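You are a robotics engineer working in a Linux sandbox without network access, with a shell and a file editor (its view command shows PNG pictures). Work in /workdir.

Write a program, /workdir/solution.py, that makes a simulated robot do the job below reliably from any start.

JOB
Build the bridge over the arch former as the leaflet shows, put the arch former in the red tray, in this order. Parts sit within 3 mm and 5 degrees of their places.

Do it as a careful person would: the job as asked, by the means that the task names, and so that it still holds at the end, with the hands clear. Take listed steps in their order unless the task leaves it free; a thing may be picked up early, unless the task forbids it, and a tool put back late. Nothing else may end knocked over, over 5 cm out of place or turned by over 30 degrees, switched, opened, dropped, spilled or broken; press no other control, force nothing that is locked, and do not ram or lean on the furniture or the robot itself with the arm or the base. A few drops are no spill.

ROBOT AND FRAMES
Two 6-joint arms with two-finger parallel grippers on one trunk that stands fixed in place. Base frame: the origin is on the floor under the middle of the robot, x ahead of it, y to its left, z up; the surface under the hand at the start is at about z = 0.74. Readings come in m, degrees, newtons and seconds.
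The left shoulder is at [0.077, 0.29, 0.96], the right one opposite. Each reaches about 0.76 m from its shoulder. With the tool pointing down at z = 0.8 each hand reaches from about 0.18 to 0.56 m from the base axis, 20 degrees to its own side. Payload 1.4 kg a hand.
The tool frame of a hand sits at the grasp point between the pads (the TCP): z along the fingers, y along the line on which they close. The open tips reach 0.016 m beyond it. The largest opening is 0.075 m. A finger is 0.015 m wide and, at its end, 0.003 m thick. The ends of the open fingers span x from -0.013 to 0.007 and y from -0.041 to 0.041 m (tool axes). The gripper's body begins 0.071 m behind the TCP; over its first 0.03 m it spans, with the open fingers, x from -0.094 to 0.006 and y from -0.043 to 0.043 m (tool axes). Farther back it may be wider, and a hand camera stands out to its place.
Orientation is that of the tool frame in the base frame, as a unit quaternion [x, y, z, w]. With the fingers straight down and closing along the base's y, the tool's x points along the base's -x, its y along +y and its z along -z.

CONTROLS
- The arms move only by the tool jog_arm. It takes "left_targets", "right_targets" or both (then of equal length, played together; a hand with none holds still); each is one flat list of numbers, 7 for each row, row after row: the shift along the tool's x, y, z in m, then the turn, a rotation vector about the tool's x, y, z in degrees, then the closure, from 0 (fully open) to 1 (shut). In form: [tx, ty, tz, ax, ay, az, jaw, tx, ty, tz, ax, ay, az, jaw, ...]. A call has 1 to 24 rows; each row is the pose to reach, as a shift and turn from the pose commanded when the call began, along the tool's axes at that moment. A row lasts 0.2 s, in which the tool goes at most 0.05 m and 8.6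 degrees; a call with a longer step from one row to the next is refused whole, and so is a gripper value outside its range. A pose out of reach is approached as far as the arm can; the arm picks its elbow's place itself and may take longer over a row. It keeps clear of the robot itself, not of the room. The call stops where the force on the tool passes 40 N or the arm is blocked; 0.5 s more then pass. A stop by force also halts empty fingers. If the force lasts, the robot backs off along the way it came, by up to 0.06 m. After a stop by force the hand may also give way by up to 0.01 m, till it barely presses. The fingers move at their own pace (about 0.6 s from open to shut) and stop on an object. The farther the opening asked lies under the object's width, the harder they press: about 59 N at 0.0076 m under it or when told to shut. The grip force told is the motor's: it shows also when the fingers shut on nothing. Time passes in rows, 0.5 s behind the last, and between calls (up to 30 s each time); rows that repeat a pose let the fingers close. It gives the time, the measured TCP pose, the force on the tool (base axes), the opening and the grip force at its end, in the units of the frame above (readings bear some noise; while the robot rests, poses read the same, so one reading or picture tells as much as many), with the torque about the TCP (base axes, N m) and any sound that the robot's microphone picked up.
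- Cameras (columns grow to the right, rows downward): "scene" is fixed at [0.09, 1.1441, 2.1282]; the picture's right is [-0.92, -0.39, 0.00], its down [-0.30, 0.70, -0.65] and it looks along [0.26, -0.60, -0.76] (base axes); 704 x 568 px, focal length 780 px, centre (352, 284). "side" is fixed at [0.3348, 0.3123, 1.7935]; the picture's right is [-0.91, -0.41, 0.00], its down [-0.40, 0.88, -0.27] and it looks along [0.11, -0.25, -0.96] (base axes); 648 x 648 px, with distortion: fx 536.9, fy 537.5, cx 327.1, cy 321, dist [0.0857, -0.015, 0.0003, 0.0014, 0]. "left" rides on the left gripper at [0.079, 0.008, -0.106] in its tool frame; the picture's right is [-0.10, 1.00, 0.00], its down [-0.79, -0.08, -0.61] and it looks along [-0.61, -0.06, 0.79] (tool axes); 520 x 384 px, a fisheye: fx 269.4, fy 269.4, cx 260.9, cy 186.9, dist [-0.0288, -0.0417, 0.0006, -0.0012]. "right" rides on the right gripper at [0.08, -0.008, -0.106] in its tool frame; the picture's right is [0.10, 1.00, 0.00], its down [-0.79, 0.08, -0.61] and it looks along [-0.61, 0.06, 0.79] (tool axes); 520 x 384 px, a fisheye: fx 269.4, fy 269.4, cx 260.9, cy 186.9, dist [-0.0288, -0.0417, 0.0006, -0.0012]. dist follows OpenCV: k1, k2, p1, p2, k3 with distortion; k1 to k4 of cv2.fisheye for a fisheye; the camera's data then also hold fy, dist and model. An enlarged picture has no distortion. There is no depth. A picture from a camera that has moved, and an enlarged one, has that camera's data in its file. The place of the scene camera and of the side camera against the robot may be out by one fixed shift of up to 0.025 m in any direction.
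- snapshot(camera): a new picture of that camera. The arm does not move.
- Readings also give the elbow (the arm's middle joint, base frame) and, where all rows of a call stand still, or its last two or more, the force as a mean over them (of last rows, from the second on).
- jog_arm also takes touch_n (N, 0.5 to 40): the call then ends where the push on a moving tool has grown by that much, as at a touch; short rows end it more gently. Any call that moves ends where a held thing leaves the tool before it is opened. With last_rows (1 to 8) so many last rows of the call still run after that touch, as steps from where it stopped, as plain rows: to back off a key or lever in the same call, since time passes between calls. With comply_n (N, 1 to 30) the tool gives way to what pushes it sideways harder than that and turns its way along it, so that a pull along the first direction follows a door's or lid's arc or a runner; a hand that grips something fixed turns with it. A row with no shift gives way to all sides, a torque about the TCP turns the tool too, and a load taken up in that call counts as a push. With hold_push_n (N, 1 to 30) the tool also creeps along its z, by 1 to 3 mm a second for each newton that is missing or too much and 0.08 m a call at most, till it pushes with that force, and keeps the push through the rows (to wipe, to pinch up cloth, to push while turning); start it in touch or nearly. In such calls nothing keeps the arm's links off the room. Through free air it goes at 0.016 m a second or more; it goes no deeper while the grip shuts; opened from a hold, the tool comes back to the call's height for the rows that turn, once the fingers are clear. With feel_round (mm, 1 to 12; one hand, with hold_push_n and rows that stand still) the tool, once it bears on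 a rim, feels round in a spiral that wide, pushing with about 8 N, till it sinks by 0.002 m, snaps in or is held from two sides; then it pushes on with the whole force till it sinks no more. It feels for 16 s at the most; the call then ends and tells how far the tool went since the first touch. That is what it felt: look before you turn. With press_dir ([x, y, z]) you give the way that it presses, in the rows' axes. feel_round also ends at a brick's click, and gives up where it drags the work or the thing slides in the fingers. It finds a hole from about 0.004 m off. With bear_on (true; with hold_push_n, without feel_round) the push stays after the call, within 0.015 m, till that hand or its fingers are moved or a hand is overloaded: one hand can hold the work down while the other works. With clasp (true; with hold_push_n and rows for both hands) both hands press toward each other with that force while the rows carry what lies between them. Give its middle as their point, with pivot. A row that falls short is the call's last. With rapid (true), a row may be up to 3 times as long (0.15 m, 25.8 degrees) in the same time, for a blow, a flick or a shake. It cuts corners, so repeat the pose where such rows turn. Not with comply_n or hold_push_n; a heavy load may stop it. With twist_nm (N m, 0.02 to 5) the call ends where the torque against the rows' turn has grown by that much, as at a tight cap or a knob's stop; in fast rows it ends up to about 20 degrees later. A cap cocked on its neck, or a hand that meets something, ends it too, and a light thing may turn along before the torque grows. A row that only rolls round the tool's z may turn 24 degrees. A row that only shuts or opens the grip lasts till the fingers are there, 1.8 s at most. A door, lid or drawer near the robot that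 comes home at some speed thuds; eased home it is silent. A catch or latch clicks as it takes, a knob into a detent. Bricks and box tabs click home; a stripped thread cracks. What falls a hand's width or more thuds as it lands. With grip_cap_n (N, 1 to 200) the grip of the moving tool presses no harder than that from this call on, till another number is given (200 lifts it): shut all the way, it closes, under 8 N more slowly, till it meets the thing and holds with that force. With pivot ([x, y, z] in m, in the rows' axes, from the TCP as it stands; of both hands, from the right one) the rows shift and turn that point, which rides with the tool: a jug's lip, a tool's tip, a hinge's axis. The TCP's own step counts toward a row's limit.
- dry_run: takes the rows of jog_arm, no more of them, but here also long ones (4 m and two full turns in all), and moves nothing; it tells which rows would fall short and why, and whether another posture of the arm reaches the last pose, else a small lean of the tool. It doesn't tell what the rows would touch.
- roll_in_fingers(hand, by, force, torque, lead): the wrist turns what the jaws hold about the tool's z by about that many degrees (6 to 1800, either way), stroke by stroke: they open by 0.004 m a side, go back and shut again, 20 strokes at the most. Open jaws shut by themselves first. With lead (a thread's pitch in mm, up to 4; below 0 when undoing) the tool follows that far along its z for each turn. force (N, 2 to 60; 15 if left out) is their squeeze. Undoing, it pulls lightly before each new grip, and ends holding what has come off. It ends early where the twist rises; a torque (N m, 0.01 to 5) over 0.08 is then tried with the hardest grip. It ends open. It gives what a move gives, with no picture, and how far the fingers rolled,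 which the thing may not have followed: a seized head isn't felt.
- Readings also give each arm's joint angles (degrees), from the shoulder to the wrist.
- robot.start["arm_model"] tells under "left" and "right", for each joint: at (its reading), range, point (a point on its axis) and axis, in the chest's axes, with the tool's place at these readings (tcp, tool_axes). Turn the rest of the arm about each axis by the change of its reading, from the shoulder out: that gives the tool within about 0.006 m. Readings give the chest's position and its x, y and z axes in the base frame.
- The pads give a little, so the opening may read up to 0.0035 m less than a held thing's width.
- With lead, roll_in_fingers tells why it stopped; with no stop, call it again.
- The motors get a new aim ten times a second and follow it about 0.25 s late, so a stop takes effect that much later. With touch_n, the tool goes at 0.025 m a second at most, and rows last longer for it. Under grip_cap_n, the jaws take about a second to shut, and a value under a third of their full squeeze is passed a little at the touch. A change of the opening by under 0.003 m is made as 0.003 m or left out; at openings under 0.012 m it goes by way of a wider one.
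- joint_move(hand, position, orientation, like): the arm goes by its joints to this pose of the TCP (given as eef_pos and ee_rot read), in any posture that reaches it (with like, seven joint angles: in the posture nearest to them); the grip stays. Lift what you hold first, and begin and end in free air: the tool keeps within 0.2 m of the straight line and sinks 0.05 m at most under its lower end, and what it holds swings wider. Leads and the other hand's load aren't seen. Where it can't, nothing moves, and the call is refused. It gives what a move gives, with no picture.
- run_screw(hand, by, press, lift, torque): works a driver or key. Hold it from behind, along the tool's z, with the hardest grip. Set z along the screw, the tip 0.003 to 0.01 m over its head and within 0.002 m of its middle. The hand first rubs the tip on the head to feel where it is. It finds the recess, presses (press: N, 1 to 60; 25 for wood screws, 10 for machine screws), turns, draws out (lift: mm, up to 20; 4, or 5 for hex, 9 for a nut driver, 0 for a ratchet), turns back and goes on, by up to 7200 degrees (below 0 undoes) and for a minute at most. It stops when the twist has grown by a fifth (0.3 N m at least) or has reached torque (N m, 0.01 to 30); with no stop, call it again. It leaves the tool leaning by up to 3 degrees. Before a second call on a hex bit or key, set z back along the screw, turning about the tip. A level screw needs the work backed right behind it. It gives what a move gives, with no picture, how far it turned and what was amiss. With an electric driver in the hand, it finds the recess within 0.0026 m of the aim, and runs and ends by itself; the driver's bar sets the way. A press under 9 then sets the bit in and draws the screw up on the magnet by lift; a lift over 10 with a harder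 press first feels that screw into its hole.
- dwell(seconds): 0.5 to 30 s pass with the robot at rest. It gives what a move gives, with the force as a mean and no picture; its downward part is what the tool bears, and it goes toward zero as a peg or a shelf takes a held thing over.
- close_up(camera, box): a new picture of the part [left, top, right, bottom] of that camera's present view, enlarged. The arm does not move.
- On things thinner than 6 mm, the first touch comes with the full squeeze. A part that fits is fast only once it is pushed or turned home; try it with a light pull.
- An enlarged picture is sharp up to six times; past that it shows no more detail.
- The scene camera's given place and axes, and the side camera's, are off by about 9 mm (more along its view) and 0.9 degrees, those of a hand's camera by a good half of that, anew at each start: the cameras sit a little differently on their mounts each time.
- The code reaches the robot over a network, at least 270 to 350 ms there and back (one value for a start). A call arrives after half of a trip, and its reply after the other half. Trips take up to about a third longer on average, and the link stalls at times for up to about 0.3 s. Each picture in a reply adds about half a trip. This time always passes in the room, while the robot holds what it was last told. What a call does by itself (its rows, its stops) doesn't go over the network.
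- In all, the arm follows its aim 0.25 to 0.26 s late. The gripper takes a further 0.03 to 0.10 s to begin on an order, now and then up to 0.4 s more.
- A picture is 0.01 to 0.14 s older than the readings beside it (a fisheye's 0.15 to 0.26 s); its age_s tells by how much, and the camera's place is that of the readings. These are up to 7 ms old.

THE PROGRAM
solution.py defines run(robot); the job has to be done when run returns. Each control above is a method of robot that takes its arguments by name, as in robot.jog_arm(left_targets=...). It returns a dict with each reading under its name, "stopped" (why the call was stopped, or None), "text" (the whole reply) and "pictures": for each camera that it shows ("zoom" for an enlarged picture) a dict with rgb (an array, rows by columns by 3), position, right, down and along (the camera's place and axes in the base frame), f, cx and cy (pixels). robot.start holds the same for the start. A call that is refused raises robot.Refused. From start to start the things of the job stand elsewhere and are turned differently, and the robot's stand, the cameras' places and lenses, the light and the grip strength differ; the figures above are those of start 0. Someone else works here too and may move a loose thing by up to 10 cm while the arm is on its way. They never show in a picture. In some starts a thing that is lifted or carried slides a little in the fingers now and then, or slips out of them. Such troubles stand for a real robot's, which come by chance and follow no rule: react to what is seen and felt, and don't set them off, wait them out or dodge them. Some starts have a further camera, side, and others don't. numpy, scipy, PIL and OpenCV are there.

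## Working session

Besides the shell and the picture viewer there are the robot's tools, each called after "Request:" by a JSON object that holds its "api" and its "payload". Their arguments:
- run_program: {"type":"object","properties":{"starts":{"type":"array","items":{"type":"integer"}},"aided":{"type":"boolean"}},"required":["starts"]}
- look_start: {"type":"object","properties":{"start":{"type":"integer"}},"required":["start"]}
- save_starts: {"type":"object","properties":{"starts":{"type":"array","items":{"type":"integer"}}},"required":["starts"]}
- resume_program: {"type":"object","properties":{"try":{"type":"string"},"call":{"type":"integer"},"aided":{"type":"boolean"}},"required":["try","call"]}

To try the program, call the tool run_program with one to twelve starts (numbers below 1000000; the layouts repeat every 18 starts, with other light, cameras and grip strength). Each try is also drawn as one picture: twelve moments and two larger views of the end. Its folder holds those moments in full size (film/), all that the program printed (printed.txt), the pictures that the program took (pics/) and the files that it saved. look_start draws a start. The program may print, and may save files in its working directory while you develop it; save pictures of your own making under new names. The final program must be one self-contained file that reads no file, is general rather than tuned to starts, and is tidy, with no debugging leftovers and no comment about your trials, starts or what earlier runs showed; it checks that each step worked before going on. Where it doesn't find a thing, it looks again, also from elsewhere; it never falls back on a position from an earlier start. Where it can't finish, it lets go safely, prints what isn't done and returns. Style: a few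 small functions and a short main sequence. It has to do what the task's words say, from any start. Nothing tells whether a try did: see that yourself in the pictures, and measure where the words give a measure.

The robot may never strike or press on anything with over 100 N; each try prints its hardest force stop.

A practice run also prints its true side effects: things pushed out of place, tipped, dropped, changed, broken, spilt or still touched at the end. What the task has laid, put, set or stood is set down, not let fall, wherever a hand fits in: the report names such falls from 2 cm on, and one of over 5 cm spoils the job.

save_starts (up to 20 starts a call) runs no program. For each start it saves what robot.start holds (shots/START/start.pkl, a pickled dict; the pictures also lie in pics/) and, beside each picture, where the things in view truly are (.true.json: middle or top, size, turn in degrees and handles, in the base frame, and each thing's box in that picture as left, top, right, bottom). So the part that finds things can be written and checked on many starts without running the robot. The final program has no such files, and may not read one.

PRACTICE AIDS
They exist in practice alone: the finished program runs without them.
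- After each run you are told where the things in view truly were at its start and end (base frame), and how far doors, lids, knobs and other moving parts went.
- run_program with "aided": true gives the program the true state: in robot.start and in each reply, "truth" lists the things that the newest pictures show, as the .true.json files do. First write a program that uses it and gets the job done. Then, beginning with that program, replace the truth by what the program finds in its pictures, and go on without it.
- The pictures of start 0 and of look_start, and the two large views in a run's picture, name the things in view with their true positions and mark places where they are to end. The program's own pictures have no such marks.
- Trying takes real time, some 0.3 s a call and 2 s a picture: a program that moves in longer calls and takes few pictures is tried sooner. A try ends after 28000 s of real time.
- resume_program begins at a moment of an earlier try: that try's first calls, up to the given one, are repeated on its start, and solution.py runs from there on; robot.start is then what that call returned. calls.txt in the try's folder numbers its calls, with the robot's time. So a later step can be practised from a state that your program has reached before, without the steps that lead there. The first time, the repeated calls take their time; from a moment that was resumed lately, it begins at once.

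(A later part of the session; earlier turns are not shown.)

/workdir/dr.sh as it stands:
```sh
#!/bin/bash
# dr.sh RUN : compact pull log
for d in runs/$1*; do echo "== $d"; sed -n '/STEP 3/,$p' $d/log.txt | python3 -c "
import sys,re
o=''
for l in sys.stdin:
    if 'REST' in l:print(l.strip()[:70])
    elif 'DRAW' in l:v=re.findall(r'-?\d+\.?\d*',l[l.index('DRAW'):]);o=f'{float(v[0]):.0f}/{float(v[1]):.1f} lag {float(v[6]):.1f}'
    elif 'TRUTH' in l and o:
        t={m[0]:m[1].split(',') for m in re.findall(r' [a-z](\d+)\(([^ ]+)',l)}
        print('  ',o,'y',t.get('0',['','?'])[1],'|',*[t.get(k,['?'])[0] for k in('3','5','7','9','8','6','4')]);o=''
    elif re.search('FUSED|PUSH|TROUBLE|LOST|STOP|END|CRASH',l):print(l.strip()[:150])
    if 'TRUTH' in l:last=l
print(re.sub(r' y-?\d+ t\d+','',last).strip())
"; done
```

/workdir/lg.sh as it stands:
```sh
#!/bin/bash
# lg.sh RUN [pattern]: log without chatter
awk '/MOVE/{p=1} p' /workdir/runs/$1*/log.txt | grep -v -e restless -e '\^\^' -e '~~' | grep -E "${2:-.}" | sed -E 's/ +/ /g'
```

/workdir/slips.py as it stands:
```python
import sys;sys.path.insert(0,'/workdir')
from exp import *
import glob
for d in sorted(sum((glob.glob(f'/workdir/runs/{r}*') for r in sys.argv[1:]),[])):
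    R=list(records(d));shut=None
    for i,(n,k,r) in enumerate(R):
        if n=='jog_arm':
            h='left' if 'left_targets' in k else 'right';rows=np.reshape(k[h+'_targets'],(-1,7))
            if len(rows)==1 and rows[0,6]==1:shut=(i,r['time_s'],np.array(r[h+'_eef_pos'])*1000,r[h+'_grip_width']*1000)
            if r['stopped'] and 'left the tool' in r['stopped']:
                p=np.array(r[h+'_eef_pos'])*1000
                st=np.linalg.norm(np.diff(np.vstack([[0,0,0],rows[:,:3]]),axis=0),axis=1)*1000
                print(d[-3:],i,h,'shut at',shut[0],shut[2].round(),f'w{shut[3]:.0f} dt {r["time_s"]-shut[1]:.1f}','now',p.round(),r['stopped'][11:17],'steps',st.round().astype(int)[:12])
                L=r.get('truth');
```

Request:
{"api": "run_program", "payload": {"starts": [137,140,148,149,150,151,152,154,156,161], "aided": true}}

```text
start 137: the program ran to its end; ended at 1292 s after 551 calls; force stops 0; side effects: none; picture: runs/033_start137/film.png
truly, at the start (base frame, m): abutment block middle [0.373, -0.353, 0.764], turned 7.0 degrees; abutment block middle [0.447, -0.255, 0.764], turned 81.0 degrees; arch stone middle [0.492, 0.264, 0.753], turned 73.0 degrees; arch stone middle [0.454, 0.091, 0.753], turned 166.0 degrees; arch stone middle [0.686, 0.212, 0.753], turned 18.0 degrees; arch stone middle [0.396, 0.342, 0.753], turned 172.0 degrees; arch stone middle [0.551, 0.394, 0.753], turned 90.0 degrees; arch stone middle [0.532, 0.198, 0.753], turned -46.0 degrees; keystone middle [0.44, -0.095, 0.753], turned -37.0 degrees; bridge pier middle [0.321, -0.155, 0.772], turned -175.0 degrees; bridge pier middle [0.348, -0.276, 0.772], turned -17.0 degrees; road deck middle [0.375, -0.05, 0.749], turned -90.0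 degrees; model lamp post middle [0.346, -0.453, 0.77], turned -32.0 degrees; arch former middle [0.589, 0.024, 0.786], turned -15.0 degrees; red tray top [0.59, -0.385, 0.744], turned -90.0 degrees; red tray middle [0.59, -0.385, 0.752], turned -90.0 degrees
truly, at the end (base frame, m): abutment block middle [0.58, 0.05, 0.774], turned 90.0 degrees; abutment block middle [0.58, -0.15, 0.774], turned -90.0 degrees; arch stone middle [0.58, -0.076, 0.825], turned 90.0 degrees; arch stone middle [0.58, -0.12, 0.794], turned 90.0 degrees; arch stone middle [0.58, -0.023, 0.826], turned -90.0 degrees; arch stone middle [0.579, 0.021, 0.795], turned -90.0 degrees; arch stone middle [0.58, -0.1, 0.813], turned 90.0 degrees; arch stone middle [0.58, 0.002, 0.814], turned 90.0 degrees; keystone middle [0.579, -0.049, 0.83], turned 90.0 degrees; bridge pier middle [0.58, 0.067, 0.822], turned -90.0 degrees; bridge pier middle [0.58, -0.168, 0.822], turned -90.0 degrees; road deck middle [0.58, -0.049, 0.854], turned -90.0 degrees; model lamp post middle [0.58, -0.049, 0.884], turned -162.0 degrees; arch former middle [0.578, -0.379, 0.774], turned -120.0 degrees; red tray top [0.59, -0.385, 0.744], turned -90.0 degrees; red tray middle [0.59, -0.385, 0.752], turned -90.0 degrees
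The bridge stands and the former lies in the tray.

start 140: the program ran to its end; ended at 1401 s after 607 calls; force stops 0; side effects: none; picture: runs/033_start140/film.png
truly, at the start (base frame, m): abutment block middle [0.431, -0.379, 0.764], turned -124.0 degrees; abutment block middle [0.362, -0.516, 0.764], turned -103.0 degrees; arch stone middle [0.534, 0.256, 0.753], turned -106.0 degrees; arch stone middle [0.443, 0.279, 0.753], turned 6.0 degrees; arch stone middle [0.479, 0.147, 0.753], turned -147.0 degrees; arch stone middle [0.467, 0.399, 0.753], turned 161.0 degrees; arch stone middle [0.607, 0.139, 0.753], turned 17.0 degrees; arch stone middle [0.625, 0.22, 0.753], turned -64.0 degrees; keystone middle [0.329, 0.155, 0.753], turned -106.0 degrees; bridge pier middle [0.461, -0.252, 0.772], turned 154.0 degrees; bridge pier middle [0.366, -0.298, 0.772], turned 63.0 degrees; road deck middle [0.365, -0.099, 0.749], turned -94.0 degrees; model lamp post middle [0.532, -0.222, 0.77], turned 126.0 degrees; arch former middle [0.517, 0.025, 0.786], turned -178.0 degrees; red tray top [0.59, -0.385, 0.744], turned -90.0 degrees
truly, at the end (base frame, m): abutment block middle [0.58, 0.05, 0.774], turned 90.0 degrees; abutment block middle [0.58, -0.15, 0.774], turned -90.0 degrees; arch stone middle [0.578, 0.022, 0.795], turned -90.0 degrees; arch stone middle [0.58, -0.1, 0.813], turned 90.0 degrees; arch stone middle [0.579, -0.12, 0.795], turned 90.0 degrees; arch stone middle [0.58, 0.001, 0.813], turned 90.0 degrees; arch stone middle [0.578, -0.023, 0.825], turned -90.0 degrees; arch stone middle [0.579, -0.076, 0.825], turned -90.0 degrees; keystone middle [0.579, -0.05, 0.83], turned -90.0 degrees; bridge pier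 middle [0.581, 0.068, 0.822], turned 90.0 degrees; bridge pier middle [0.58, -0.167, 0.822], turned 90.0 degrees; road deck middle [0.579, -0.049, 0.854], turned -90.0 degrees; model lamp post middle [0.58, -0.049, 0.884], turned 62.0 degrees; arch former middle [0.578, -0.379, 0.774], turned -120.0 degrees; red tray top [0.59, -0.385, 0.744], turned -90.0 degrees; red tray middle [0.59, -0.385, 0.752], turned -90.0 degrees
The bridge stands and the former lies in the tray.

start 148: the program ran to its end; ended at 1400 s after 649 calls; force stops 0; side effects: none; picture: runs/033_start148/film.png
truly, at the start (base frame, m): abutment block middle [0.363, -0.128, 0.764], turned -114.0 degrees; abutment block middle [0.309, -0.369, 0.764], turned 76.0 degrees; arch stone middle [0.329, 0.342, 0.753], turned -24.0 degrees; arch stone middle [0.452, 0.279, 0.753], turned -67.0 degrees; arch stone middle [0.285, 0.516, 0.753], turned -150.0 degrees; arch stone middle [0.263, 0.302, 0.753], turned -28.0 degrees; arch stone middle [0.479, 0.404, 0.753], turned -36.0 degrees; arch stone middle [0.401, 0.413, 0.753], turned 125.0 degrees; keystone middle [0.387, 0.325, 0.753], turned 7.0 degrees; bridge pier middle [0.396, -0.24, 0.772], turned 46.0 degrees; bridge pier middle [0.468, -0.132, 0.772], turned -5.0 degrees; road deck middle [0.343, 0.089, 0.749], turned -94.0 degrees; model lamp post middle [0.339, -0.271, 0.77], turned 105.0 degrees; arch former middle [0.56, -0.086, 0.786], turned 89.0 degrees; red tray top [0.54, -0.285, 0.744], turned -90.0 degrees; red tray middle [0.54, -0.285, 0.752], turned -90.0 degrees
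truly, at the end (base frame, m): abutment block middle [0.53, 0.15, 0.774], turned 90.0 degrees; abutment block middle [0.53, -0.05, 0.774], turned -90.0 degrees; arch stone middle [0.531, 0.101, 0.814], turned 90.0 degrees; arch stone middle [0.53, -0.001, 0.813], turned 90.0 degrees; arch stone middle [0.53, 0.121, 0.795], turned -90.0 degrees; arch stone middle [0.53, 0.077, 0.825], turned 90.0 degrees; arch stone middle [0.53, 0.024, 0.825], turned -90.0 degrees; arch stone middle [0.53, -0.02, 0.794], turned 90.0 degrees; keystone middle [0.53, 0.05, 0.83], turned -90.0 degrees; bridge pier middle [0.529, -0.068, 0.822], turned 90.0 degrees; bridge pier middle [0.529, 0.167, 0.822], turned -90.0 degrees; road deck middle [0.529, 0.05, 0.854], turned -90.0 degrees; model lamp post middle [0.529, 0.05, 0.884], turned -5.0 degrees; arch former middle [0.528, -0.281, 0.774], turned -120.0 degrees; red tray top [0.54, -0.285, 0.744], turned -90.0 degrees; red tray middle [0.54, -0.285, 0.752], turned -90.0 degrees
The bridge stands and the former lies in the tray.

start 149: the program ran to its end; ended at 1353 s after 616 calls; force stops 0; side effects: none; picture: runs/033_start149/film.png
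truly, at the start (base frame, m): abutment block middle [0.422, -0.468, 0.764], turned 63.0 degrees; abutment block middle [0.471, -0.243, 0.764], turned 75.0 degrees; arch stone middle [0.533, 0.367, 0.753], turned -164.0 degrees; arch stone middle [0.4, 0.419, 0.753], turned -8.0 degrees; arch stone middle [0.616, 0.326, 0.753], turned 81.0 degrees; arch stone middle [0.472, 0.179, 0.753], turned 16.0 degrees; arch stone middle [0.462, 0.016, 0.753], turned -3.0 degrees; arch stone middle [0.492, 0.253, 0.753], turned -128.0 degrees; keystone middle [0.632, 0.261, 0.753], turned 64.0 degrees; bridge pier middle [0.494, -0.165, 0.772], turned -155.0 degrees; bridge pier middle [0.452, -0.382, 0.772], turned -173.0 degrees; road deck middle [0.394, -0.009, 0.749], turned -86.0 degrees; model lamp post middle [0.456, -0.089, 0.77], turned 35.0 degrees; arch former middle [0.675, -0.164, 0.784], turned -168.0 degrees; red tray top [0.64, -0.335, 0.744], turned -90.0 degrees
truly, at the end (base frame, m): abutment block middle [0.63, -0.1, 0.774], turned -90.0 degrees; abutment block middle [0.63, 0.1, 0.774], turned 90.0 degrees; arch stone middle [0.632, -0.052, 0.814], turned -90.0 degrees; arch stone middle [0.63, 0.07, 0.794], turned 90.0 degrees; arch stone middle [0.631, 0.026, 0.825], turned 90.0 degrees; arch stone middle [0.63, -0.027, 0.826], turned -90.0 degrees; arch stone middle [0.63, -0.071, 0.795], turned -90.0 degrees; arch stone middle [0.63, 0.05, 0.813], turned 90.0 degrees; keystone middle [0.631, 0.0, 0.83], turned 90.0 degrees; bridge pier middle [0.63, 0.117, 0.822], turned -90.0 degrees; bridge pier middle [0.63, -0.117, 0.822], turned -90.0 degrees; road deck middle [0.63, -0.001, 0.854], turned -90.0 degrees; model lamp post middle [0.631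, 0.0, 0.884], turned 13.0 degrees; arch former middle [0.628, -0.343, 0.774], turned -60.0 degrees; red tray top [0.64, -0.335, 0.744], turned -90.0 degrees
Not in place: stone.

start 150: the program ran to its end; ended at 1529 s after 706 calls; force stops 0; side effects: none; picture: runs/033_start150/film.png
truly, at the start (base frame, m): abutment block middle [0.37, -0.19, 0.764], turned 85.0 degrees; abutment block middle [0.471, -0.2, 0.764], turned 140.0 degrees; arch stone middle [0.421, 0.291, 0.753], turned 106.0 degrees; arch stone middle [0.521, 0.45, 0.753], turned 93.0 degrees; arch stone middle [0.39, 0.219, 0.753], turned -32.0 degrees; arch stone middle [0.445, 0.526, 0.753], turned 87.0 degrees; arch stone middle [0.446, 0.382, 0.753], turned 6.0 degrees; arch stone middle [0.641, 0.311, 0.753], turned -11.0 degrees; keystone middle [0.572, 0.279, 0.753], turned -105.0 degrees; bridge pier middle [0.485, -0.097, 0.772], turned 22.0 degrees; bridge pier middle [0.699, -0.036, 0.772], turned 95.0 degrees; road deck middle [0.472, 0.09, 0.749], turned -85.0 degrees; model lamp post middle [0.43, -0.345, 0.77], turned 14.0 degrees; arch former middle [0.616, 0.145, 0.786], turned -13.0 degrees; red tray top [0.64, -0.285, 0.744], turned -90.0 degrees; red tray middle [0.64, -0.285, 0.752], turned -90.0 degrees
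truly, at the end (base frame, m): abutment block middle [0.63, 0.15, 0.774], turned 90.0 degrees; abutment block middle [0.63, -0.05, 0.774], turned -90.0 degrees; arch stone middle [0.631, 0.121, 0.795], turned -90.0 degrees; arch stone middle [0.631, -0.021, 0.795], turned 90.0 degrees; arch stone middle [0.63, 0.101, 0.813], turned 90.0 degrees; arch stone middle [0.632, 0.024, 0.825], turned -89.0 degrees; arch stone middle [0.632, -0.001, 0.813], turned 91.0 degrees; arch stone middle [0.629, 0.077, 0.825], turned -90.0 degrees; keystone middle [0.63, 0.05, 0.83], turned 90.0 degrees; bridge pier middle [0.63, -0.068, 0.822], turned -90.0 degrees; bridge pier middle [0.629, 0.167, 0.822], turned 90.0 degrees; road deck middle [0.629, 0.049, 0.854], turned -89.0 degrees; model lamp post middle [0.629, 0.049, 0.884], turned 53.0 degrees; arch former middle [0.629, -0.281, 0.774], turned -120.0 degrees; red tray top [0.64, -0.285, 0.744], turned -90.0 degrees
Not in place: stone, stone.

start 151: the program ran to its end; ended at 1298 s after 613 calls; force stops 0; side effects: none; picture: runs/033_start151/film.png
truly, at the start (base frame, m): abutment block middle [0.419, -0.24, 0.764], turned -28.0 degrees; abutment block middle [0.442, -0.428, 0.764], turned -101.0 degrees; arch stone middle [0.472, 0.078, 0.753], turned -134.0 degrees; arch stone middle [0.56, 0.332, 0.753], turned 8.0 degrees; arch stone middle [0.476, 0.281, 0.753], turned -178.0 degrees; arch stone middle [0.398, 0.254, 0.753], turned -20.0 degrees; arch stone middle [0.395, 0.506, 0.753], turned 45.0 degrees; arch stone middle [0.501, 0.5, 0.753], turned -61.0 degrees; keystone middle [0.486, 0.354, 0.753], turned 121.0 degrees; bridge pier middle [0.476, -0.057, 0.772], turned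 58.0 degrees; bridge pier middle [0.366, -0.32, 0.772], turned -164.0 degrees; road deck middle [0.396, 0.059, 0.749], turned -88.0 degrees; model lamp post middle [0.357, -0.132, 0.77], turned 30.0 degrees; arch former middle [0.689, -0.116, 0.784], turned 88.0 degrees; red tray top [0.599, -0.341, 0.744], turned 10.0 degrees; red tray middle [0.599, -0.341, 0.752], turned 10.0 degrees
truly, at the end (base frame, m): abutment block middle [0.63, -0.05, 0.774], turned -90.0 degrees; abutment block middle [0.63, 0.15, 0.774], turned 90.0 degrees; arch stone middle [0.631, -0.02, 0.794], turned 90.0 degrees; arch stone middle [0.631, 0.121, 0.795], turned 90.0 degrees; arch stone middle [0.632, 0.0, 0.813], turned -90.0 degrees; arch stone middle [0.631, 0.077, 0.825], turned -90.0 degrees; arch stone middle [0.631, 0.101, 0.814], turned 90.0 degrees; arch stone middle [0.631, 0.024, 0.825], turned -90.0 degrees; keystone middle [0.631, 0.05, 0.83], turned 90.0 degrees; bridge pier middle [0.63, 0.168, 0.822], turned 90.0 degrees; bridge pier middle [0.631, -0.067, 0.822], turned -89.0 degrees; road deck middle [0.63, 0.051, 0.854], turned -90.0 degrees; model lamp post middle [0.63, 0.051, 0.884], turned 66.0 degrees; arch former middle [0.584, -0.345, 0.774], turned -79.0 degrees; red tray top [0.599, -0.341, 0.744], turned 10.0 degrees; red tray middle [0.599, -0.341, 0.752], turned 10.0 degrees
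Not in place: stone.

start 152: the program ran to its end; ended at 1531 s after 657 calls; force stops 0; side effects: none; picture: runs/033_start152/film.png
truly, at the start (base frame, m): abutment block middle [0.444, -0.207, 0.764], turned 97.0 degrees; abutment block middle [0.366, -0.333, 0.764], turned 21.0 degrees; arch stone middle [0.478, 0.22, 0.753], turned -176.0 degrees; arch stone middle [0.419, 0.465, 0.753], turned 176.0 degrees; arch stone middle [0.366, 0.269, 0.753], turned -92.0 degrees; arch stone middle [0.543, 0.372, 0.753], turned -40.0 degrees; arch stone middle [0.364, 0.195, 0.753], turned 178.0 degrees; arch stone middle [0.578, 0.18, 0.753], turned 129.0 degrees; keystone middle [0.675, 0.043, 0.753], turned 36.0 degrees; bridge pier middle [0.45, -0.389, 0.772], turned -79.0 degrees; bridge pier middle [0.364, -0.466, 0.772], turned -116.0 degrees; road deck middle [0.375, -0.059, 0.749], turned -89.0 degrees; model lamp post middle [0.364, -0.231, 0.77], turned -93.0 degrees; arch former middle [0.564, -0.153, 0.786], turned -152.0 degrees; red tray top [0.59, -0.385, 0.744], turned -90.0 degrees; red tray middle [0.59, -0.385, 0.752], turned -90.0 degrees
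truly, at the end (base frame, m): abutment block middle [0.58, -0.15, 0.774], turned -90.0 degrees; abutment block middle [0.58, 0.05, 0.774], turned 90.0 degrees; arch stone middle [0.581, 0.001, 0.814], turned 90.0 degrees; arch stone middle [0.581, -0.101, 0.813], turned 90.0 degrees; arch stone middle [0.58, -0.12, 0.795], turned 90.0 degrees; arch stone middle [0.581, -0.076, 0.825], turned -90.0 degrees; arch stone middle [0.58, 0.021, 0.795], turned -90.0 degrees; arch stone middle [0.581, -0.023, 0.826], turned 90.0 degrees; keystone middle [0.581, -0.05, 0.83], turned 90.0 degrees; bridge pier middle [0.58, -0.167, 0.822], turned -90.0 degrees; bridge pier middle [0.579, 0.067, 0.822], turned -90.0 degrees; road deck middle [0.58, -0.05, 0.854], turned -90.0 degrees; model lamp post middle [0.579, -0.049, 0.884], turned -114.0 degrees; arch former middle [0.578, -0.379, 0.774], turned -120.0 degrees; red tray top [0.59, -0.385, 0.744], turned -90.0 degrees; red tray middle [0.59, -0.385, 0.752], turned -90.0 degrees
The bridge stands and the former lies in the tray.

start 154: the program ran to its end; ended at 1205 s after 543 calls; force stops 0; side effects: none; picture: runs/033_start154/film.png
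truly, at the start (base frame, m): abutment block middle [0.307, -0.256, 0.764], turned -8.0 degrees; abutment block middle [0.296, -0.382, 0.764], turned 113.0 degrees; arch stone middle [0.481, 0.377, 0.753], turned -151.0 degrees; arch stone middle [0.442, 0.224, 0.753], turned -96.0 degrees; arch stone middle [0.395, 0.307, 0.753], turned -134.0 degrees; arch stone middle [0.55, 0.328, 0.753], turned 134.0 degrees; arch stone middle [0.294, 0.216, 0.753], turned -8.0 degrees; arch stone middle [0.313, 0.439, 0.753], turned 175.0 degrees; keystone middle [0.449, 0.499, 0.753], turned 101.0 degrees; bridge pier middle [0.64, -0.172, 0.772], turned -14.0 degrees; bridge pier middle [0.404, -0.193, 0.772], turned 135.0 degrees; road deck middle [0.365, 0.016, 0.749], turned -108.0 degrees; model lamp post middle [0.373, -0.439, 0.77], turned 52.0 degrees; arch former middle [0.596, 0.11, 0.783], turned -74.0 degrees; red tray top [0.54, -0.335, 0.744], turned -90.0 degrees; red tray middle [0.54, -0.335, 0.752], turned -90.0 degrees
truly, at the end (base frame, m): abutment block middle [0.53, -0.1, 0.774], turned -90.0 degrees; abutment block middle [0.53, 0.1, 0.774], turned 90.0 degrees; arch stone middle [0.529, -0.051, 0.813], turned -90.0 degrees; arch stone middle [0.53, -0.07, 0.795], turned 90.0 degrees; arch stone middle [0.53, 0.071, 0.795], turned -90.0 degrees; arch stone middle [0.531, -0.026, 0.825], turned 90.0 degrees; arch stone middle [0.53, 0.051, 0.814], turned -90.0 degrees; arch stone middle [0.53, 0.027, 0.825], turned 90.0 degrees; keystone middle [0.53, 0.0, 0.83], turned -90.0 degrees; bridge pier middle [0.53, -0.118, 0.822], turned 90.0 degrees; bridge pier middle [0.53, 0.117, 0.822], turned 90.0 degrees; road deck middle [0.531, -0.001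, 0.854], turned -90.0 degrees; model lamp post middle [0.531, -0.001, 0.884], turned -145.0 degrees; arch former middle [0.528, -0.33, 0.774], turned -120.0 degrees; red tray top [0.54, -0.335, 0.744], turned -90.0 degrees; red tray middle [0.54, -0.335, 0.752], turned -90.0 degrees
The bridge stands and the former lies in the tray.

start 156: the program ran to its end; ended at 1277 s after 573 calls; force stops 0; side effects: none; picture: runs/033_start156/film.png
truly, at the start (base frame, m): abutment block middle [0.32, -0.486, 0.764], turned 118.0 degrees; abutment block middle [0.314, -0.297, 0.764], turned 72.0 degrees; arch stone middle [0.401, 0.238, 0.753], turned -146.0 degrees; arch stone middle [0.62, 0.328, 0.753], turned 163.0 degrees; arch stone middle [0.371, 0.127, 0.753], turned 154.0 degrees; arch stone middle [0.378, -0.027, 0.753], turned -30.0 degrees; arch stone middle [0.408, 0.317, 0.753], turned -130.0 degrees; arch stone middle [0.574, 0.226, 0.753], turned 136.0 degrees; keystone middle [0.295, 0.363, 0.753], turned 37.0 degrees; bridge pier middle [0.408, -0.139, 0.772], turned 63.0 degrees; bridge pier middle [0.282, -0.188, 0.772], turned -32.0 degrees; road deck middle [0.298, 0.013, 0.749], turned -89.0 degrees; model lamp post middle [0.404, -0.193, 0.77], turned 110.0 degrees; arch former middle [0.567, -0.109, 0.786], turned -164.0 degrees; red tray top [0.502, -0.374, 0.744], turned 120.0 degrees; red tray middle [0.502, -0.374, 0.752], turned 120.0 degrees
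truly, at the end (base frame, m): abutment block middle [0.53, -0.1, 0.774], turned -90.0 degrees; abutment block middle [0.53, 0.1, 0.774], turned 90.0 degrees; arch stone middle [0.53, 0.051, 0.814], turned -90.0 degrees; arch stone middle [0.531, -0.026, 0.825], turned 90.0 degrees; arch stone middle [0.53, 0.071, 0.795], turned -90.0 degrees; arch stone middle [0.529, -0.07, 0.795], turned -90.0 degrees; arch stone middle [0.53, -0.051, 0.814], turned -90.0 degrees; arch stone middle [0.53, 0.027, 0.826], turned 90.0 degrees; keystone middle [0.531, 0.0, 0.829], turned 90.0 degrees; bridge pier middle [0.53, 0.117, 0.822], turned 90.0 degrees; bridge pier middle [0.53, -0.117, 0.822], turned -90.0 degrees; road deck middle [0.531, 0.001, 0.854], turned -90.0 degrees; model lamp post middle [0.531, 0.001, 0.884], turned 179.0 degrees; arch former middle [0.497, -0.359, 0.774], turned -150.0 degrees; red tray top [0.502, -0.374, 0.744], turned 120.0 degrees; red tray middle [0.502, -0.374, 0.752], turned 120.0 degrees
The bridge stands and the former lies in the tray.

start 161: the program ran to its end; ended at 1176 s after 548 calls; force stops 0; side effects: none; picture: runs/033_start161/film.png
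truly, at the start (base frame, m): abutment block middle [0.394, -0.312, 0.764], turned -119.0 degrees; abutment block middle [0.318, -0.45, 0.764], turned -124.0 degrees; arch stone middle [0.602, 0.211, 0.753], turned 169.0 degrees; arch stone middle [0.493, 0.439, 0.753], turned 6.0 degrees; arch stone middle [0.38, 0.155, 0.753], turned 118.0 degrees; arch stone middle [0.314, 0.237, 0.753], turned -97.0 degrees; arch stone middle [0.371, 0.011, 0.753], turned -178.0 degrees; arch stone middle [0.445, 0.348, 0.753], turned -101.0 degrees; keystone middle [0.596, 0.304, 0.753], turned 114.0 degrees; bridge pier middle [0.393, -0.381, 0.772], turned -92.0 degrees; bridge pier middle [0.339, -0.184, 0.772], turned 157.0 degrees; road deck middle [0.309, 0.013, 0.749], turned -89.0 degrees; model lamp post middle [0.577, -0.178, 0.77], turned 51.0 degrees; arch former middle [0.502, 0.063, 0.786], turned -116.0 degrees; red tray top [0.54, -0.335, 0.744], turned -90.0 degrees; red tray middle [0.54, -0.335, 0.752], turned -90.0 degrees
truly, at the end (base frame, m): abutment block middle [0.53, -0.1, 0.774], turned -90.0 degrees; abutment block middle [0.53, 0.1, 0.774], turned 90.0 degrees; arch stone middle [0.531, -0.026, 0.825], turned 91.0 degrees; arch stone middle [0.529, 0.027, 0.826], turned -90.0 degrees; arch stone middle [0.531, -0.051, 0.813], turned -90.0 degrees; arch stone middle [0.53, 0.07, 0.795], turned -90.0 degrees; arch stone middle [0.53, -0.07, 0.795], turned 90.0 degrees; arch stone middle [0.53, 0.051, 0.814], turned 90.0 degrees; keystone middle [0.53, 0.0, 0.831], turned 90.0 degrees; bridge pier middle [0.53, -0.117, 0.822], turned -90.0 degrees; bridge pier middle [0.529, 0.117, 0.822], turned -90.0 degrees; road deck middle [0.53, 0.0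, 0.854], turned 90.0 degrees; model lamp post middle [0.53, 0.0, 0.884], turned -11.0 degrees; arch former middle [0.528, -0.331, 0.774], turned -120.0 degrees; red tray top [0.54, -0.335, 0.744], turned -90.0 degrees; red tray middle [0.54, -0.335, 0.752], turned -90.0 degrees
The bridge stands and the former lies in the tray.
```

```bash
cd /workdir; export OMP_NUM_THREADS=1 OPENBLAS_NUM_THREADS=1; for s in 137 140 148 149 150 151 152 154 156 161; do echo "== $s"; ./lg.sh 033_start$s 'TROUBLE|LOST|STOP|REPICK|PUSH|MISSING|gone|CRASH|END' | cut -c1-120; done; python3 slips.py 033; cat stats.py | head -30
```

```text
== 137
[550] END [] real 2333 cpu 145
== 140
[99] TROUBLE the abutment is not where it was seen
[346] PUSH ston8 [2.69 0. 0. 0. 0. 0. ] [-1. -0. -0.] right 30 -90 13.25
[606] END [] real 2524 cpu 167
== 148
[243] TROUBLE the stone is not where it was seen
[414] PUSH keys9 [ 0.7 -0.01 2.71 0.06 -1.66 -0.29] [-0. -0. -1.] left 20 -90 1.25
[648] END [] real 2426 cpu 150
== 149
[289] REPICK ston6
[615] END ['ston5'] real 2291 cpu 141
== 150
[145] TROUBLE the abutment is not where it was seen
[705] END ['ston5', 'ston7'] real 2605 cpu 182
== 151
[66] TROUBLE the fingers met something on their way to the former
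[612] END ['ston5'] real 2391 cpu 160
== 152
[118] STOP ['time_s: 296.9', "left joints allow a turn about the tool's z of: [180.0, -50.0]", 'stopped in row 8 (left h
[118] TROUBLE the left arm did not get there: stopped in row 8 (left hand): the held thing left the tool; the commanded 
[149] TROUBLE the abutment is not where it was seen
[424] PUSH keys9 [ 2.47 0.42 2.82 0.06 -0.98 -0.11] [-0. -0. -1.] right 30 90 1.75
[656] END [] real 2550 cpu 193
== 154
[542] END [] real 2244 cpu 140
== 156
[124] TROUBLE the abutment is not where it was seen
[366] PUSH keys9 [ 1.52 0.16 2.76 -0.47 -0.27 0.27] [-0. -0. -1.] left 30 -90 1.75
[572] END [] real 2177 cpu 153
== 161
[547] END [] real 2066 cpu 135
152 118 left shut at 117 [429. 155. 781.] w44 dt 2.2 now [429. 155. 809.] row 8  steps [2 4 5 5 5 4 3 1 0 0 0]
import re,glob,sys,numpy as np
def arr(l):return np.array(re.findall(r'-?\d+\.?\d*(?:e-?\d+)?',l[l.index('[',2):l.index(']',l.index('[',2))]),float)
rows=[]
for d in sorted(sum((glob.glob(f'/workdir/runs/{r}*') for r in sys.argv[2:]),[])):
    cur=None
    for l in open(d+'/log.txt'):
        if ' MOVE ' in l:cur=dict(run=d[-3:],arm=l.split()[2][0],kind=l.split()[3],w=l.split()[4],n=0)
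        elif cur is None:continue
        elif '  goal' in l:cur['goal']=arr(l)
        elif 'end miss' in l:cur['end']=arr(l);cur['n']+=1;cur['proud']=float(l.split()[-1])
        elif 'SITS' in l and 'end' in cur and 'sits' not in cur:cur['sits']=arr(l);cur['rank']=int(re.search(r'SITS \D+(\d+)',l)[1])
        elif 'TRUTH' in l and 'sits' in cur:
            m=re.search(r' [a-z]%d\(([^ ]+) y(\S+) t(\d+)'%cur['rank'],l)
            if m:cur['true']=np.array(m[1].split(','),float);cur['yaw']=(float(m[2])%180)-90;rows.append(cur)
            cur=None
        elif 'TROUBLE' in l:cur=None
R=[r for r in rows if re.search(sys.argv[1],r['kind'])]
for r in R:r['tilt']=np.hypot(*r['goal'][3:5]) if abs(r['goal'][5])<90 else -1
for r in sorted(R,key=lambda r:(round(r['tilt']),r['rank'])):
    if r['tilt']>1 or abs(r['true'][0])>1 or r['n']>1 or abs(r['goal'][2])>1 or abs(r['yaw'])>1:print(r['run'],r['arm'],r['w'],r['rank'],f"t{r['tilt']:.0f} dz{r['goal'][2]:.0f} n{r['n']} end",r['end'][[0,2]].round(1),'sits',r['sits'][0].round(1),'true',r['true'][0],r['yaw'])
F=[r for r in R if r['tilt']<=1];print(len(F),'flat: true x',np.mean([r['true'][0] for r in F]).round(2),np.std([r['true'][0] for r in F]).round(2),'vision err',np.mean([r['sits'][0]-r['true'][0] for r in R]).round(2),np.std([r['sits'][0]-r['true'][0] for r in R]).round(2))
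```

View /workdir/runs/033_start150/film.png

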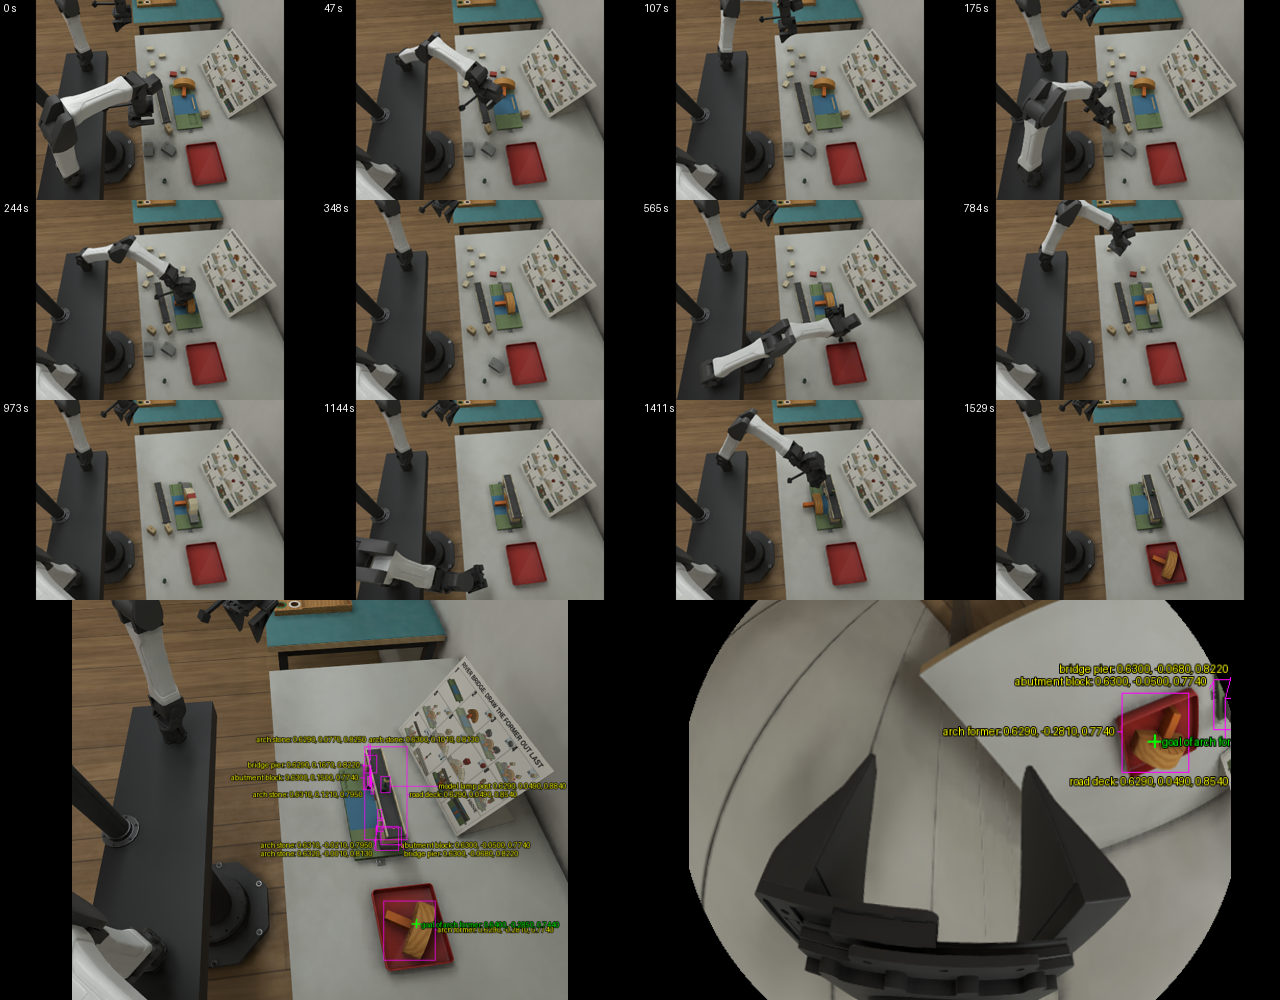

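```bash
cd /workdir; export OMP_NUM_THREADS=1 OPENBLAS_NUM_THREADS=1; cat > stats3.py <<'EOF'
import re,glob,sys,numpy as np
def arr(l):return np.array(re.findall(r'-?\d+\.?\d*(?:e-?\d+)?',l[l.index('[',2):l.index(']',l.index('[',2))]),float)
rows=[]
for d in sorted(sum((glob.glob(f'/workdir/runs/{r}*') for r in sys.argv[1:]),[])):
    cur=None
    for l in open(d+'/log.txt'):
        if ' MOVE ' in l:cur=dict(run=d[-3:],new='/033' in d or '/034' in d,arm=l.split()[2][0],kind=l.split()[3],w=l.split()[4],lean=re.search(r'lean (\S+)',l)[1])
        elif cur is None:continue
        elif '  goal' in l:cur['goal']=arr(l)
        elif 'end miss' in l:cur['end']=arr(l)
        elif 'SITS' in l and 'None' not in l and 'end' in cur and 'sits' not in cur:cur['sits']=arr(l);cur['rank']=int(re.search(r'SITS \D+(\d+)',l)[1])
        elif 'TRUTH' in l and 'sits' in cur:
            m=re.search(r' [a-z]%d\(([^ ]+) y(\S+) t(\d+)'%cur['rank'],l)
            if m and 'stone' in cur['kind']:cur['true']=np.array(m[1].split(','),float);rows.append(cur)
            cur=None
        elif 'TROUBLE' in l:cur=None
for r in rows:
    r['tilt']=np.degrees(np.arcsin(min(1,r['goal'][2]/22))) if r['w']=='w44' else -1
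    slope={3:54,4:54,5:36,6:36,7:18,8:18,9:0}[r['rank']]
    r['aim']=(1.5-slope/40 if r['new'] else .8)+min(.16*max(r['tilt'],0),3)
    r['kick']=r['true'][0]-r['aim']
for rk in((3,),(4,),(5,),(6,),(7,),(8,),(9,)):
    print('rank',rk,' '.join(f"{r['arm']}{r['lean'][0]}t{r['tilt']:.0f}:{r['kick']:.1f}" for r in sorted(rows,key=lambda r:r['tilt']) if r['rank'] in rk and (r['tilt']>3 or r['tilt']<0)))
    F=[r for r in rows if r['rank'] in rk and 0<=r['tilt']<=3];print('      flat',len(F),np.mean([r['kick'] for r in F]).round(2) if F else '',np.std([r['kick'] for r in F]).round(2) if F else '', 'vision err',np.mean([r['sits'][0]-r['true'][0] for r in rows if r['rank'] in rk]).round(2),np.std([r['sits'][0]-r['true'][0] for r in rows if r['rank'] in rk]).round(2))
EOF
python3 stats3.py 032 033; for s in 149 150 151; do ./lg.sh 033_start$s 'FUSED' | cut -c1-40 | tr '\n' ' '; echo; done
```

```text
rank (3,) rdt4:0.6 rdt10:-0.4 rdt10:-1.7 rut14:-0.0 rut14:-1.4 rut22:-4.8 rut22:-3.1
      flat 14 -0.5 0.51 vision err 0.29 0.35
rank (4,) lut10:-1.4 lut10:-1.7 lut10:-0.7 lut12:-1.7 lut12:-0.7 lut12:-1.1
      flat 14 -0.28 0.43 vision err 0.24 0.38
rank (5,) ldt4:-0.4 rdt8:-1.1 rdt8:-1.1 rdt8:0.1 ldt10:-2.4 rdt12:-0.5 rdt20:0.2 rdt20:-2.6
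      flat 13 -0.48 0.58 vision err 0.46 0.29
rank (6,) ldt6:-0.6 ldt10:-2.4 lut12:-1.7 ldt12:-0.5 lut12:-1.5 lut14:-2.0 lut14:-1.8
      flat 14 -0.08 0.62 vision err 0.41 0.4
rank (7,) rdt4:0.6 rut6:-1.8 lut6:-1.8 ldt6:-1.0 ldt8:-1.1 lut16:-2.6 ldt18:-2.7 lut18:-1.9 ldt20:-4.8 lut22:-4.8 ldt22:-4.0
      flat 9 -0.44 0.51 vision err 0.45 0.35
rank (8,) ldt-1:0.2 ldt-1:-0.8 ldt-1:-0.8 ldt-1:-0.1 ldt8:-2.1 ldt8:0.7 ldt12:-2.0 ldt14:-0.0 ldt14:-4.3 ldt14:-2.3 ldt16:-1.4
      flat 9 -0.53 0.5 vision err 0.45 0.79
rank (9,) ldt-1:-0.8 ldt-1:-0.5 ldt4:-2.1 ldt6:-2.5 ldt8:-2.8 rdt10:-2.4 ldt10:-3.4 rdt10:-3.1 ldt12:-2.7 rdt12:-3.4 ldt18:-4.7 ldt18:-3.7 ldt18:-1.7 ldt20:-3.5 rdt21:-2.5 ldt26:-3.5 lut27:-3.5
      flat 3 -0.47 0.47 vision err 0.4 0.84
[289] FUSED ston6 [ 2.96 -0.37 0.54 -0.1 [391] FUSED ston5 [ 2.89 -0.12 0.44 -0.0 [494] FUSED ston8 [ 1.22 0.07 -0.16 0.04 [512] FUSED ston5 [ 3.28 -0.14 0.12 -0.1 [573] FUSED keys9 [ 1.1 0.31 0.07 -0.04  [591] FUSED ston5 [ 3.68 0.16 -0.18 0.1  
[416] FUSED ston7 [ 1.23 -0.28 0.08 0.07 [431] FUSED keys9 [ 0.66 0.2 1.17 -0.47  [551] FUSED abut2 [ 0.67 0.28 -0.11 -0.1 [560] FUSED ston5 [ 2.9 0.01 0.57 -0.01  [567] FUSED ston3 [ 1.6 -0.25 0.25 0.01  [576] FUSED ston7 [ 2.81 -0.15 -0.38 -0. [645] FUSED keys9 [ 0.5 -0.07 0.64 -0.02 [652] FUSED ston4 [ 2.12 0.78 0.34 -0.12 [671] FUSED ston5 [ 3.63 -0.4 0.21 -0.22 [679] FUSED ston7 [ 2.77 -0.42 -0.78 -0. 
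[376] FUSED keys9 [ 0.63 -0.04 1.11 -0.0 [387] FUSED keys9 [ 0.98 0.08 0.98 -0.18 [393] FUSED ston7 [-1.05 -0.23 0.7 0.54  [502] FUSED ston5 [ 2.24 0.36 0.15 0.08  [509] FUSED ston3 [ 1.85 0.41 -0. 0.06 0 [566] FUSED ston4 [ 1.93 0.95 0.15 0.29  [582] FUSED abut2 [ 0.77 0.54 -0.1 -0.17 [589] FUSED ston5 [ 2.77 -0.16 -0.22 0.1 
```

```bash
cd /workdir; for d in runs/033*; do grep -E "MOVE .* deck|MOVE .* lamp|end miss|SITS deck|SITS lamp|STEP 3" $d/log.txt | awk -v d=${d: -3} '/STEP 3/{exit} /MOVE.*(deck|lamp)/{p=1; printf "\n%s %s t%s:", d, $4, $(NF-8); n=0; next} p&&/end miss/{gsub(/[][]/," "); printf " (%.1f %.1f p%s)", $4,$5,$NF} p&&/SITS/&&n++==0{gsub(/[][]/," "); printf " sits %.1f %.1f %.1f", $4,$5,$6}'; done; echo; ./dr.sh 033 2>/dev/null | grep -E "==|^ +-0/|^ +0/|^ +1/|-6[0-9]/|-7[0-9]/" | awk '/==/{print; f=1; next} f{print; f=0; next} /-[67][0-9]\//{print}' | cut -c1-80
```

```text
137 deck t0: (-0.7 1.5 p1.6) sits 0.7 0.0 0.0
137 lamp t0: (-0.4 0.9 p-1.3) sits -0.4 0.7 -0.0
140 deck t2: (0.1 1.4 p0.5) sits -0.6 0.7 -0.0
140 lamp t0: (6.9 2.3 p10.4) (0.5 1.2 p-0.2) sits -0.2 0.4 -0.1
148 deck t0: (0.7 0.3 p0.4) sits 0.0 -0.2 0.2
148 lamp t0: (0.8 -0.2 p1.0) sits 0.6 -0.2 0.0
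149 deck t14: (-1.2 -1.5 p2.9) sits 1.2 0.1 -2.6
149 lamp t0: (1.1 -0.6 p-0.2) sits 0.1 -0.5 0.1
150 deck t14: (-1.0 -0.9 p2.1) sits -1.1 -1.1 3.2
150 lamp t0: (-1.2 -0.7 p3.1) sits -0.1 -0.6 -0.2
151 deck t14: (0.3 -0.3 p1.8) sits 0.4 0.0 -0.1
151 lamp t0: (0.4 -0.3 p-0.2) sits -0.2 0.1 -0.1
152 deck t2: (-1.6 2.0 p0.8) sits -0.2 0.0 -0.1
152 lamp t0: (-0.3 1.0 p0.0) sits -0.3 0.8 0.0
154 deck t0: (0.0 -2.7 p0.1) sits 2.3 -1.6 1.1
154 lamp t0: (0.6 -0.2 p-0.8) sits 0.0 -0.5 -0.3
156 deck t0: (-0.0 1.7 p1.0) sits 3.2 -2.4 3.5
156 lamp t0: (0.8 1.1 p-0.6) sits -0.1 1.2 0.2
161 deck t0: (-0.7 -0.3 p0.9) sits -0.1 0.2 0.1
161 lamp t0: (0.7 0.0 p-0.5) sits 0.0 -0.1 -0.1
== runs/033_start137
   -67/-1.5 lag 2.3 y ? | 0 0 0 -1 0 0 -1
== runs/033_start140
   0/0.3 lag 0.5 y 0.0 | -1 0 0 0 -1 0 -1
   -68/0.0 lag 3.5 y ? | -1 0 -1 -1 -2 0 -2
== runs/033_start148
   1/0.8 lag 0.5 y 1.0 | 0 1 1 1 1 1 0
   -68/-0.6 lag 0.0 y ? | 0 0 0 0 0 1 0
== runs/033_start149
   0/-1.1 lag 1.1 y -2.0 | 0 2 0 1 1 0 0
   -69/-0.9 lag 3.0 y ? | 0 2 0 1 1 0 0
== runs/033_start150
   -0/0.9 lag -0.1 y 1.0 | 1 3 3 1 0 1 1
   -68/0.2 lag 2.7 y ? | 1 2 2 0 -1 0 1
== runs/033_start151
   -0/1.0 lag -0.6 y 1.0 | 1 2 2 1 1 1 1
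   -68/0.5 lag 1.2 y ? | 1 2 1 1 1 1 1
== runs/033_start152
   -0/0.3 lag 1.2 y 0.0 | 0 1 1 1 1 1 0
   -68/0.1 lag 2.5 y ? | 0 1 1 1 1 1 0
== runs/033_start154
   0/0.7 lag 0.2 y 1.0 | 1 -1 1 1 1 0 0
   -68/-0.1 lag 1.7 y ? | 0 -1 1 0 0 0 0
== runs/033_start156
   0/0.6 lag -0.5 y 0.0 | -1 0 1 1 1 0 0
   -66/-1.6 lag 3.6 y ? | -1 0 1 1 0 0 0
== runs/033_start161
   0/0.1 lag 0.2 y 0.0 | 0 1 1 0 0 0 0
   -69/-0.0 lag 2.3 y ? | 0 1 1 0 -1 0 0
```

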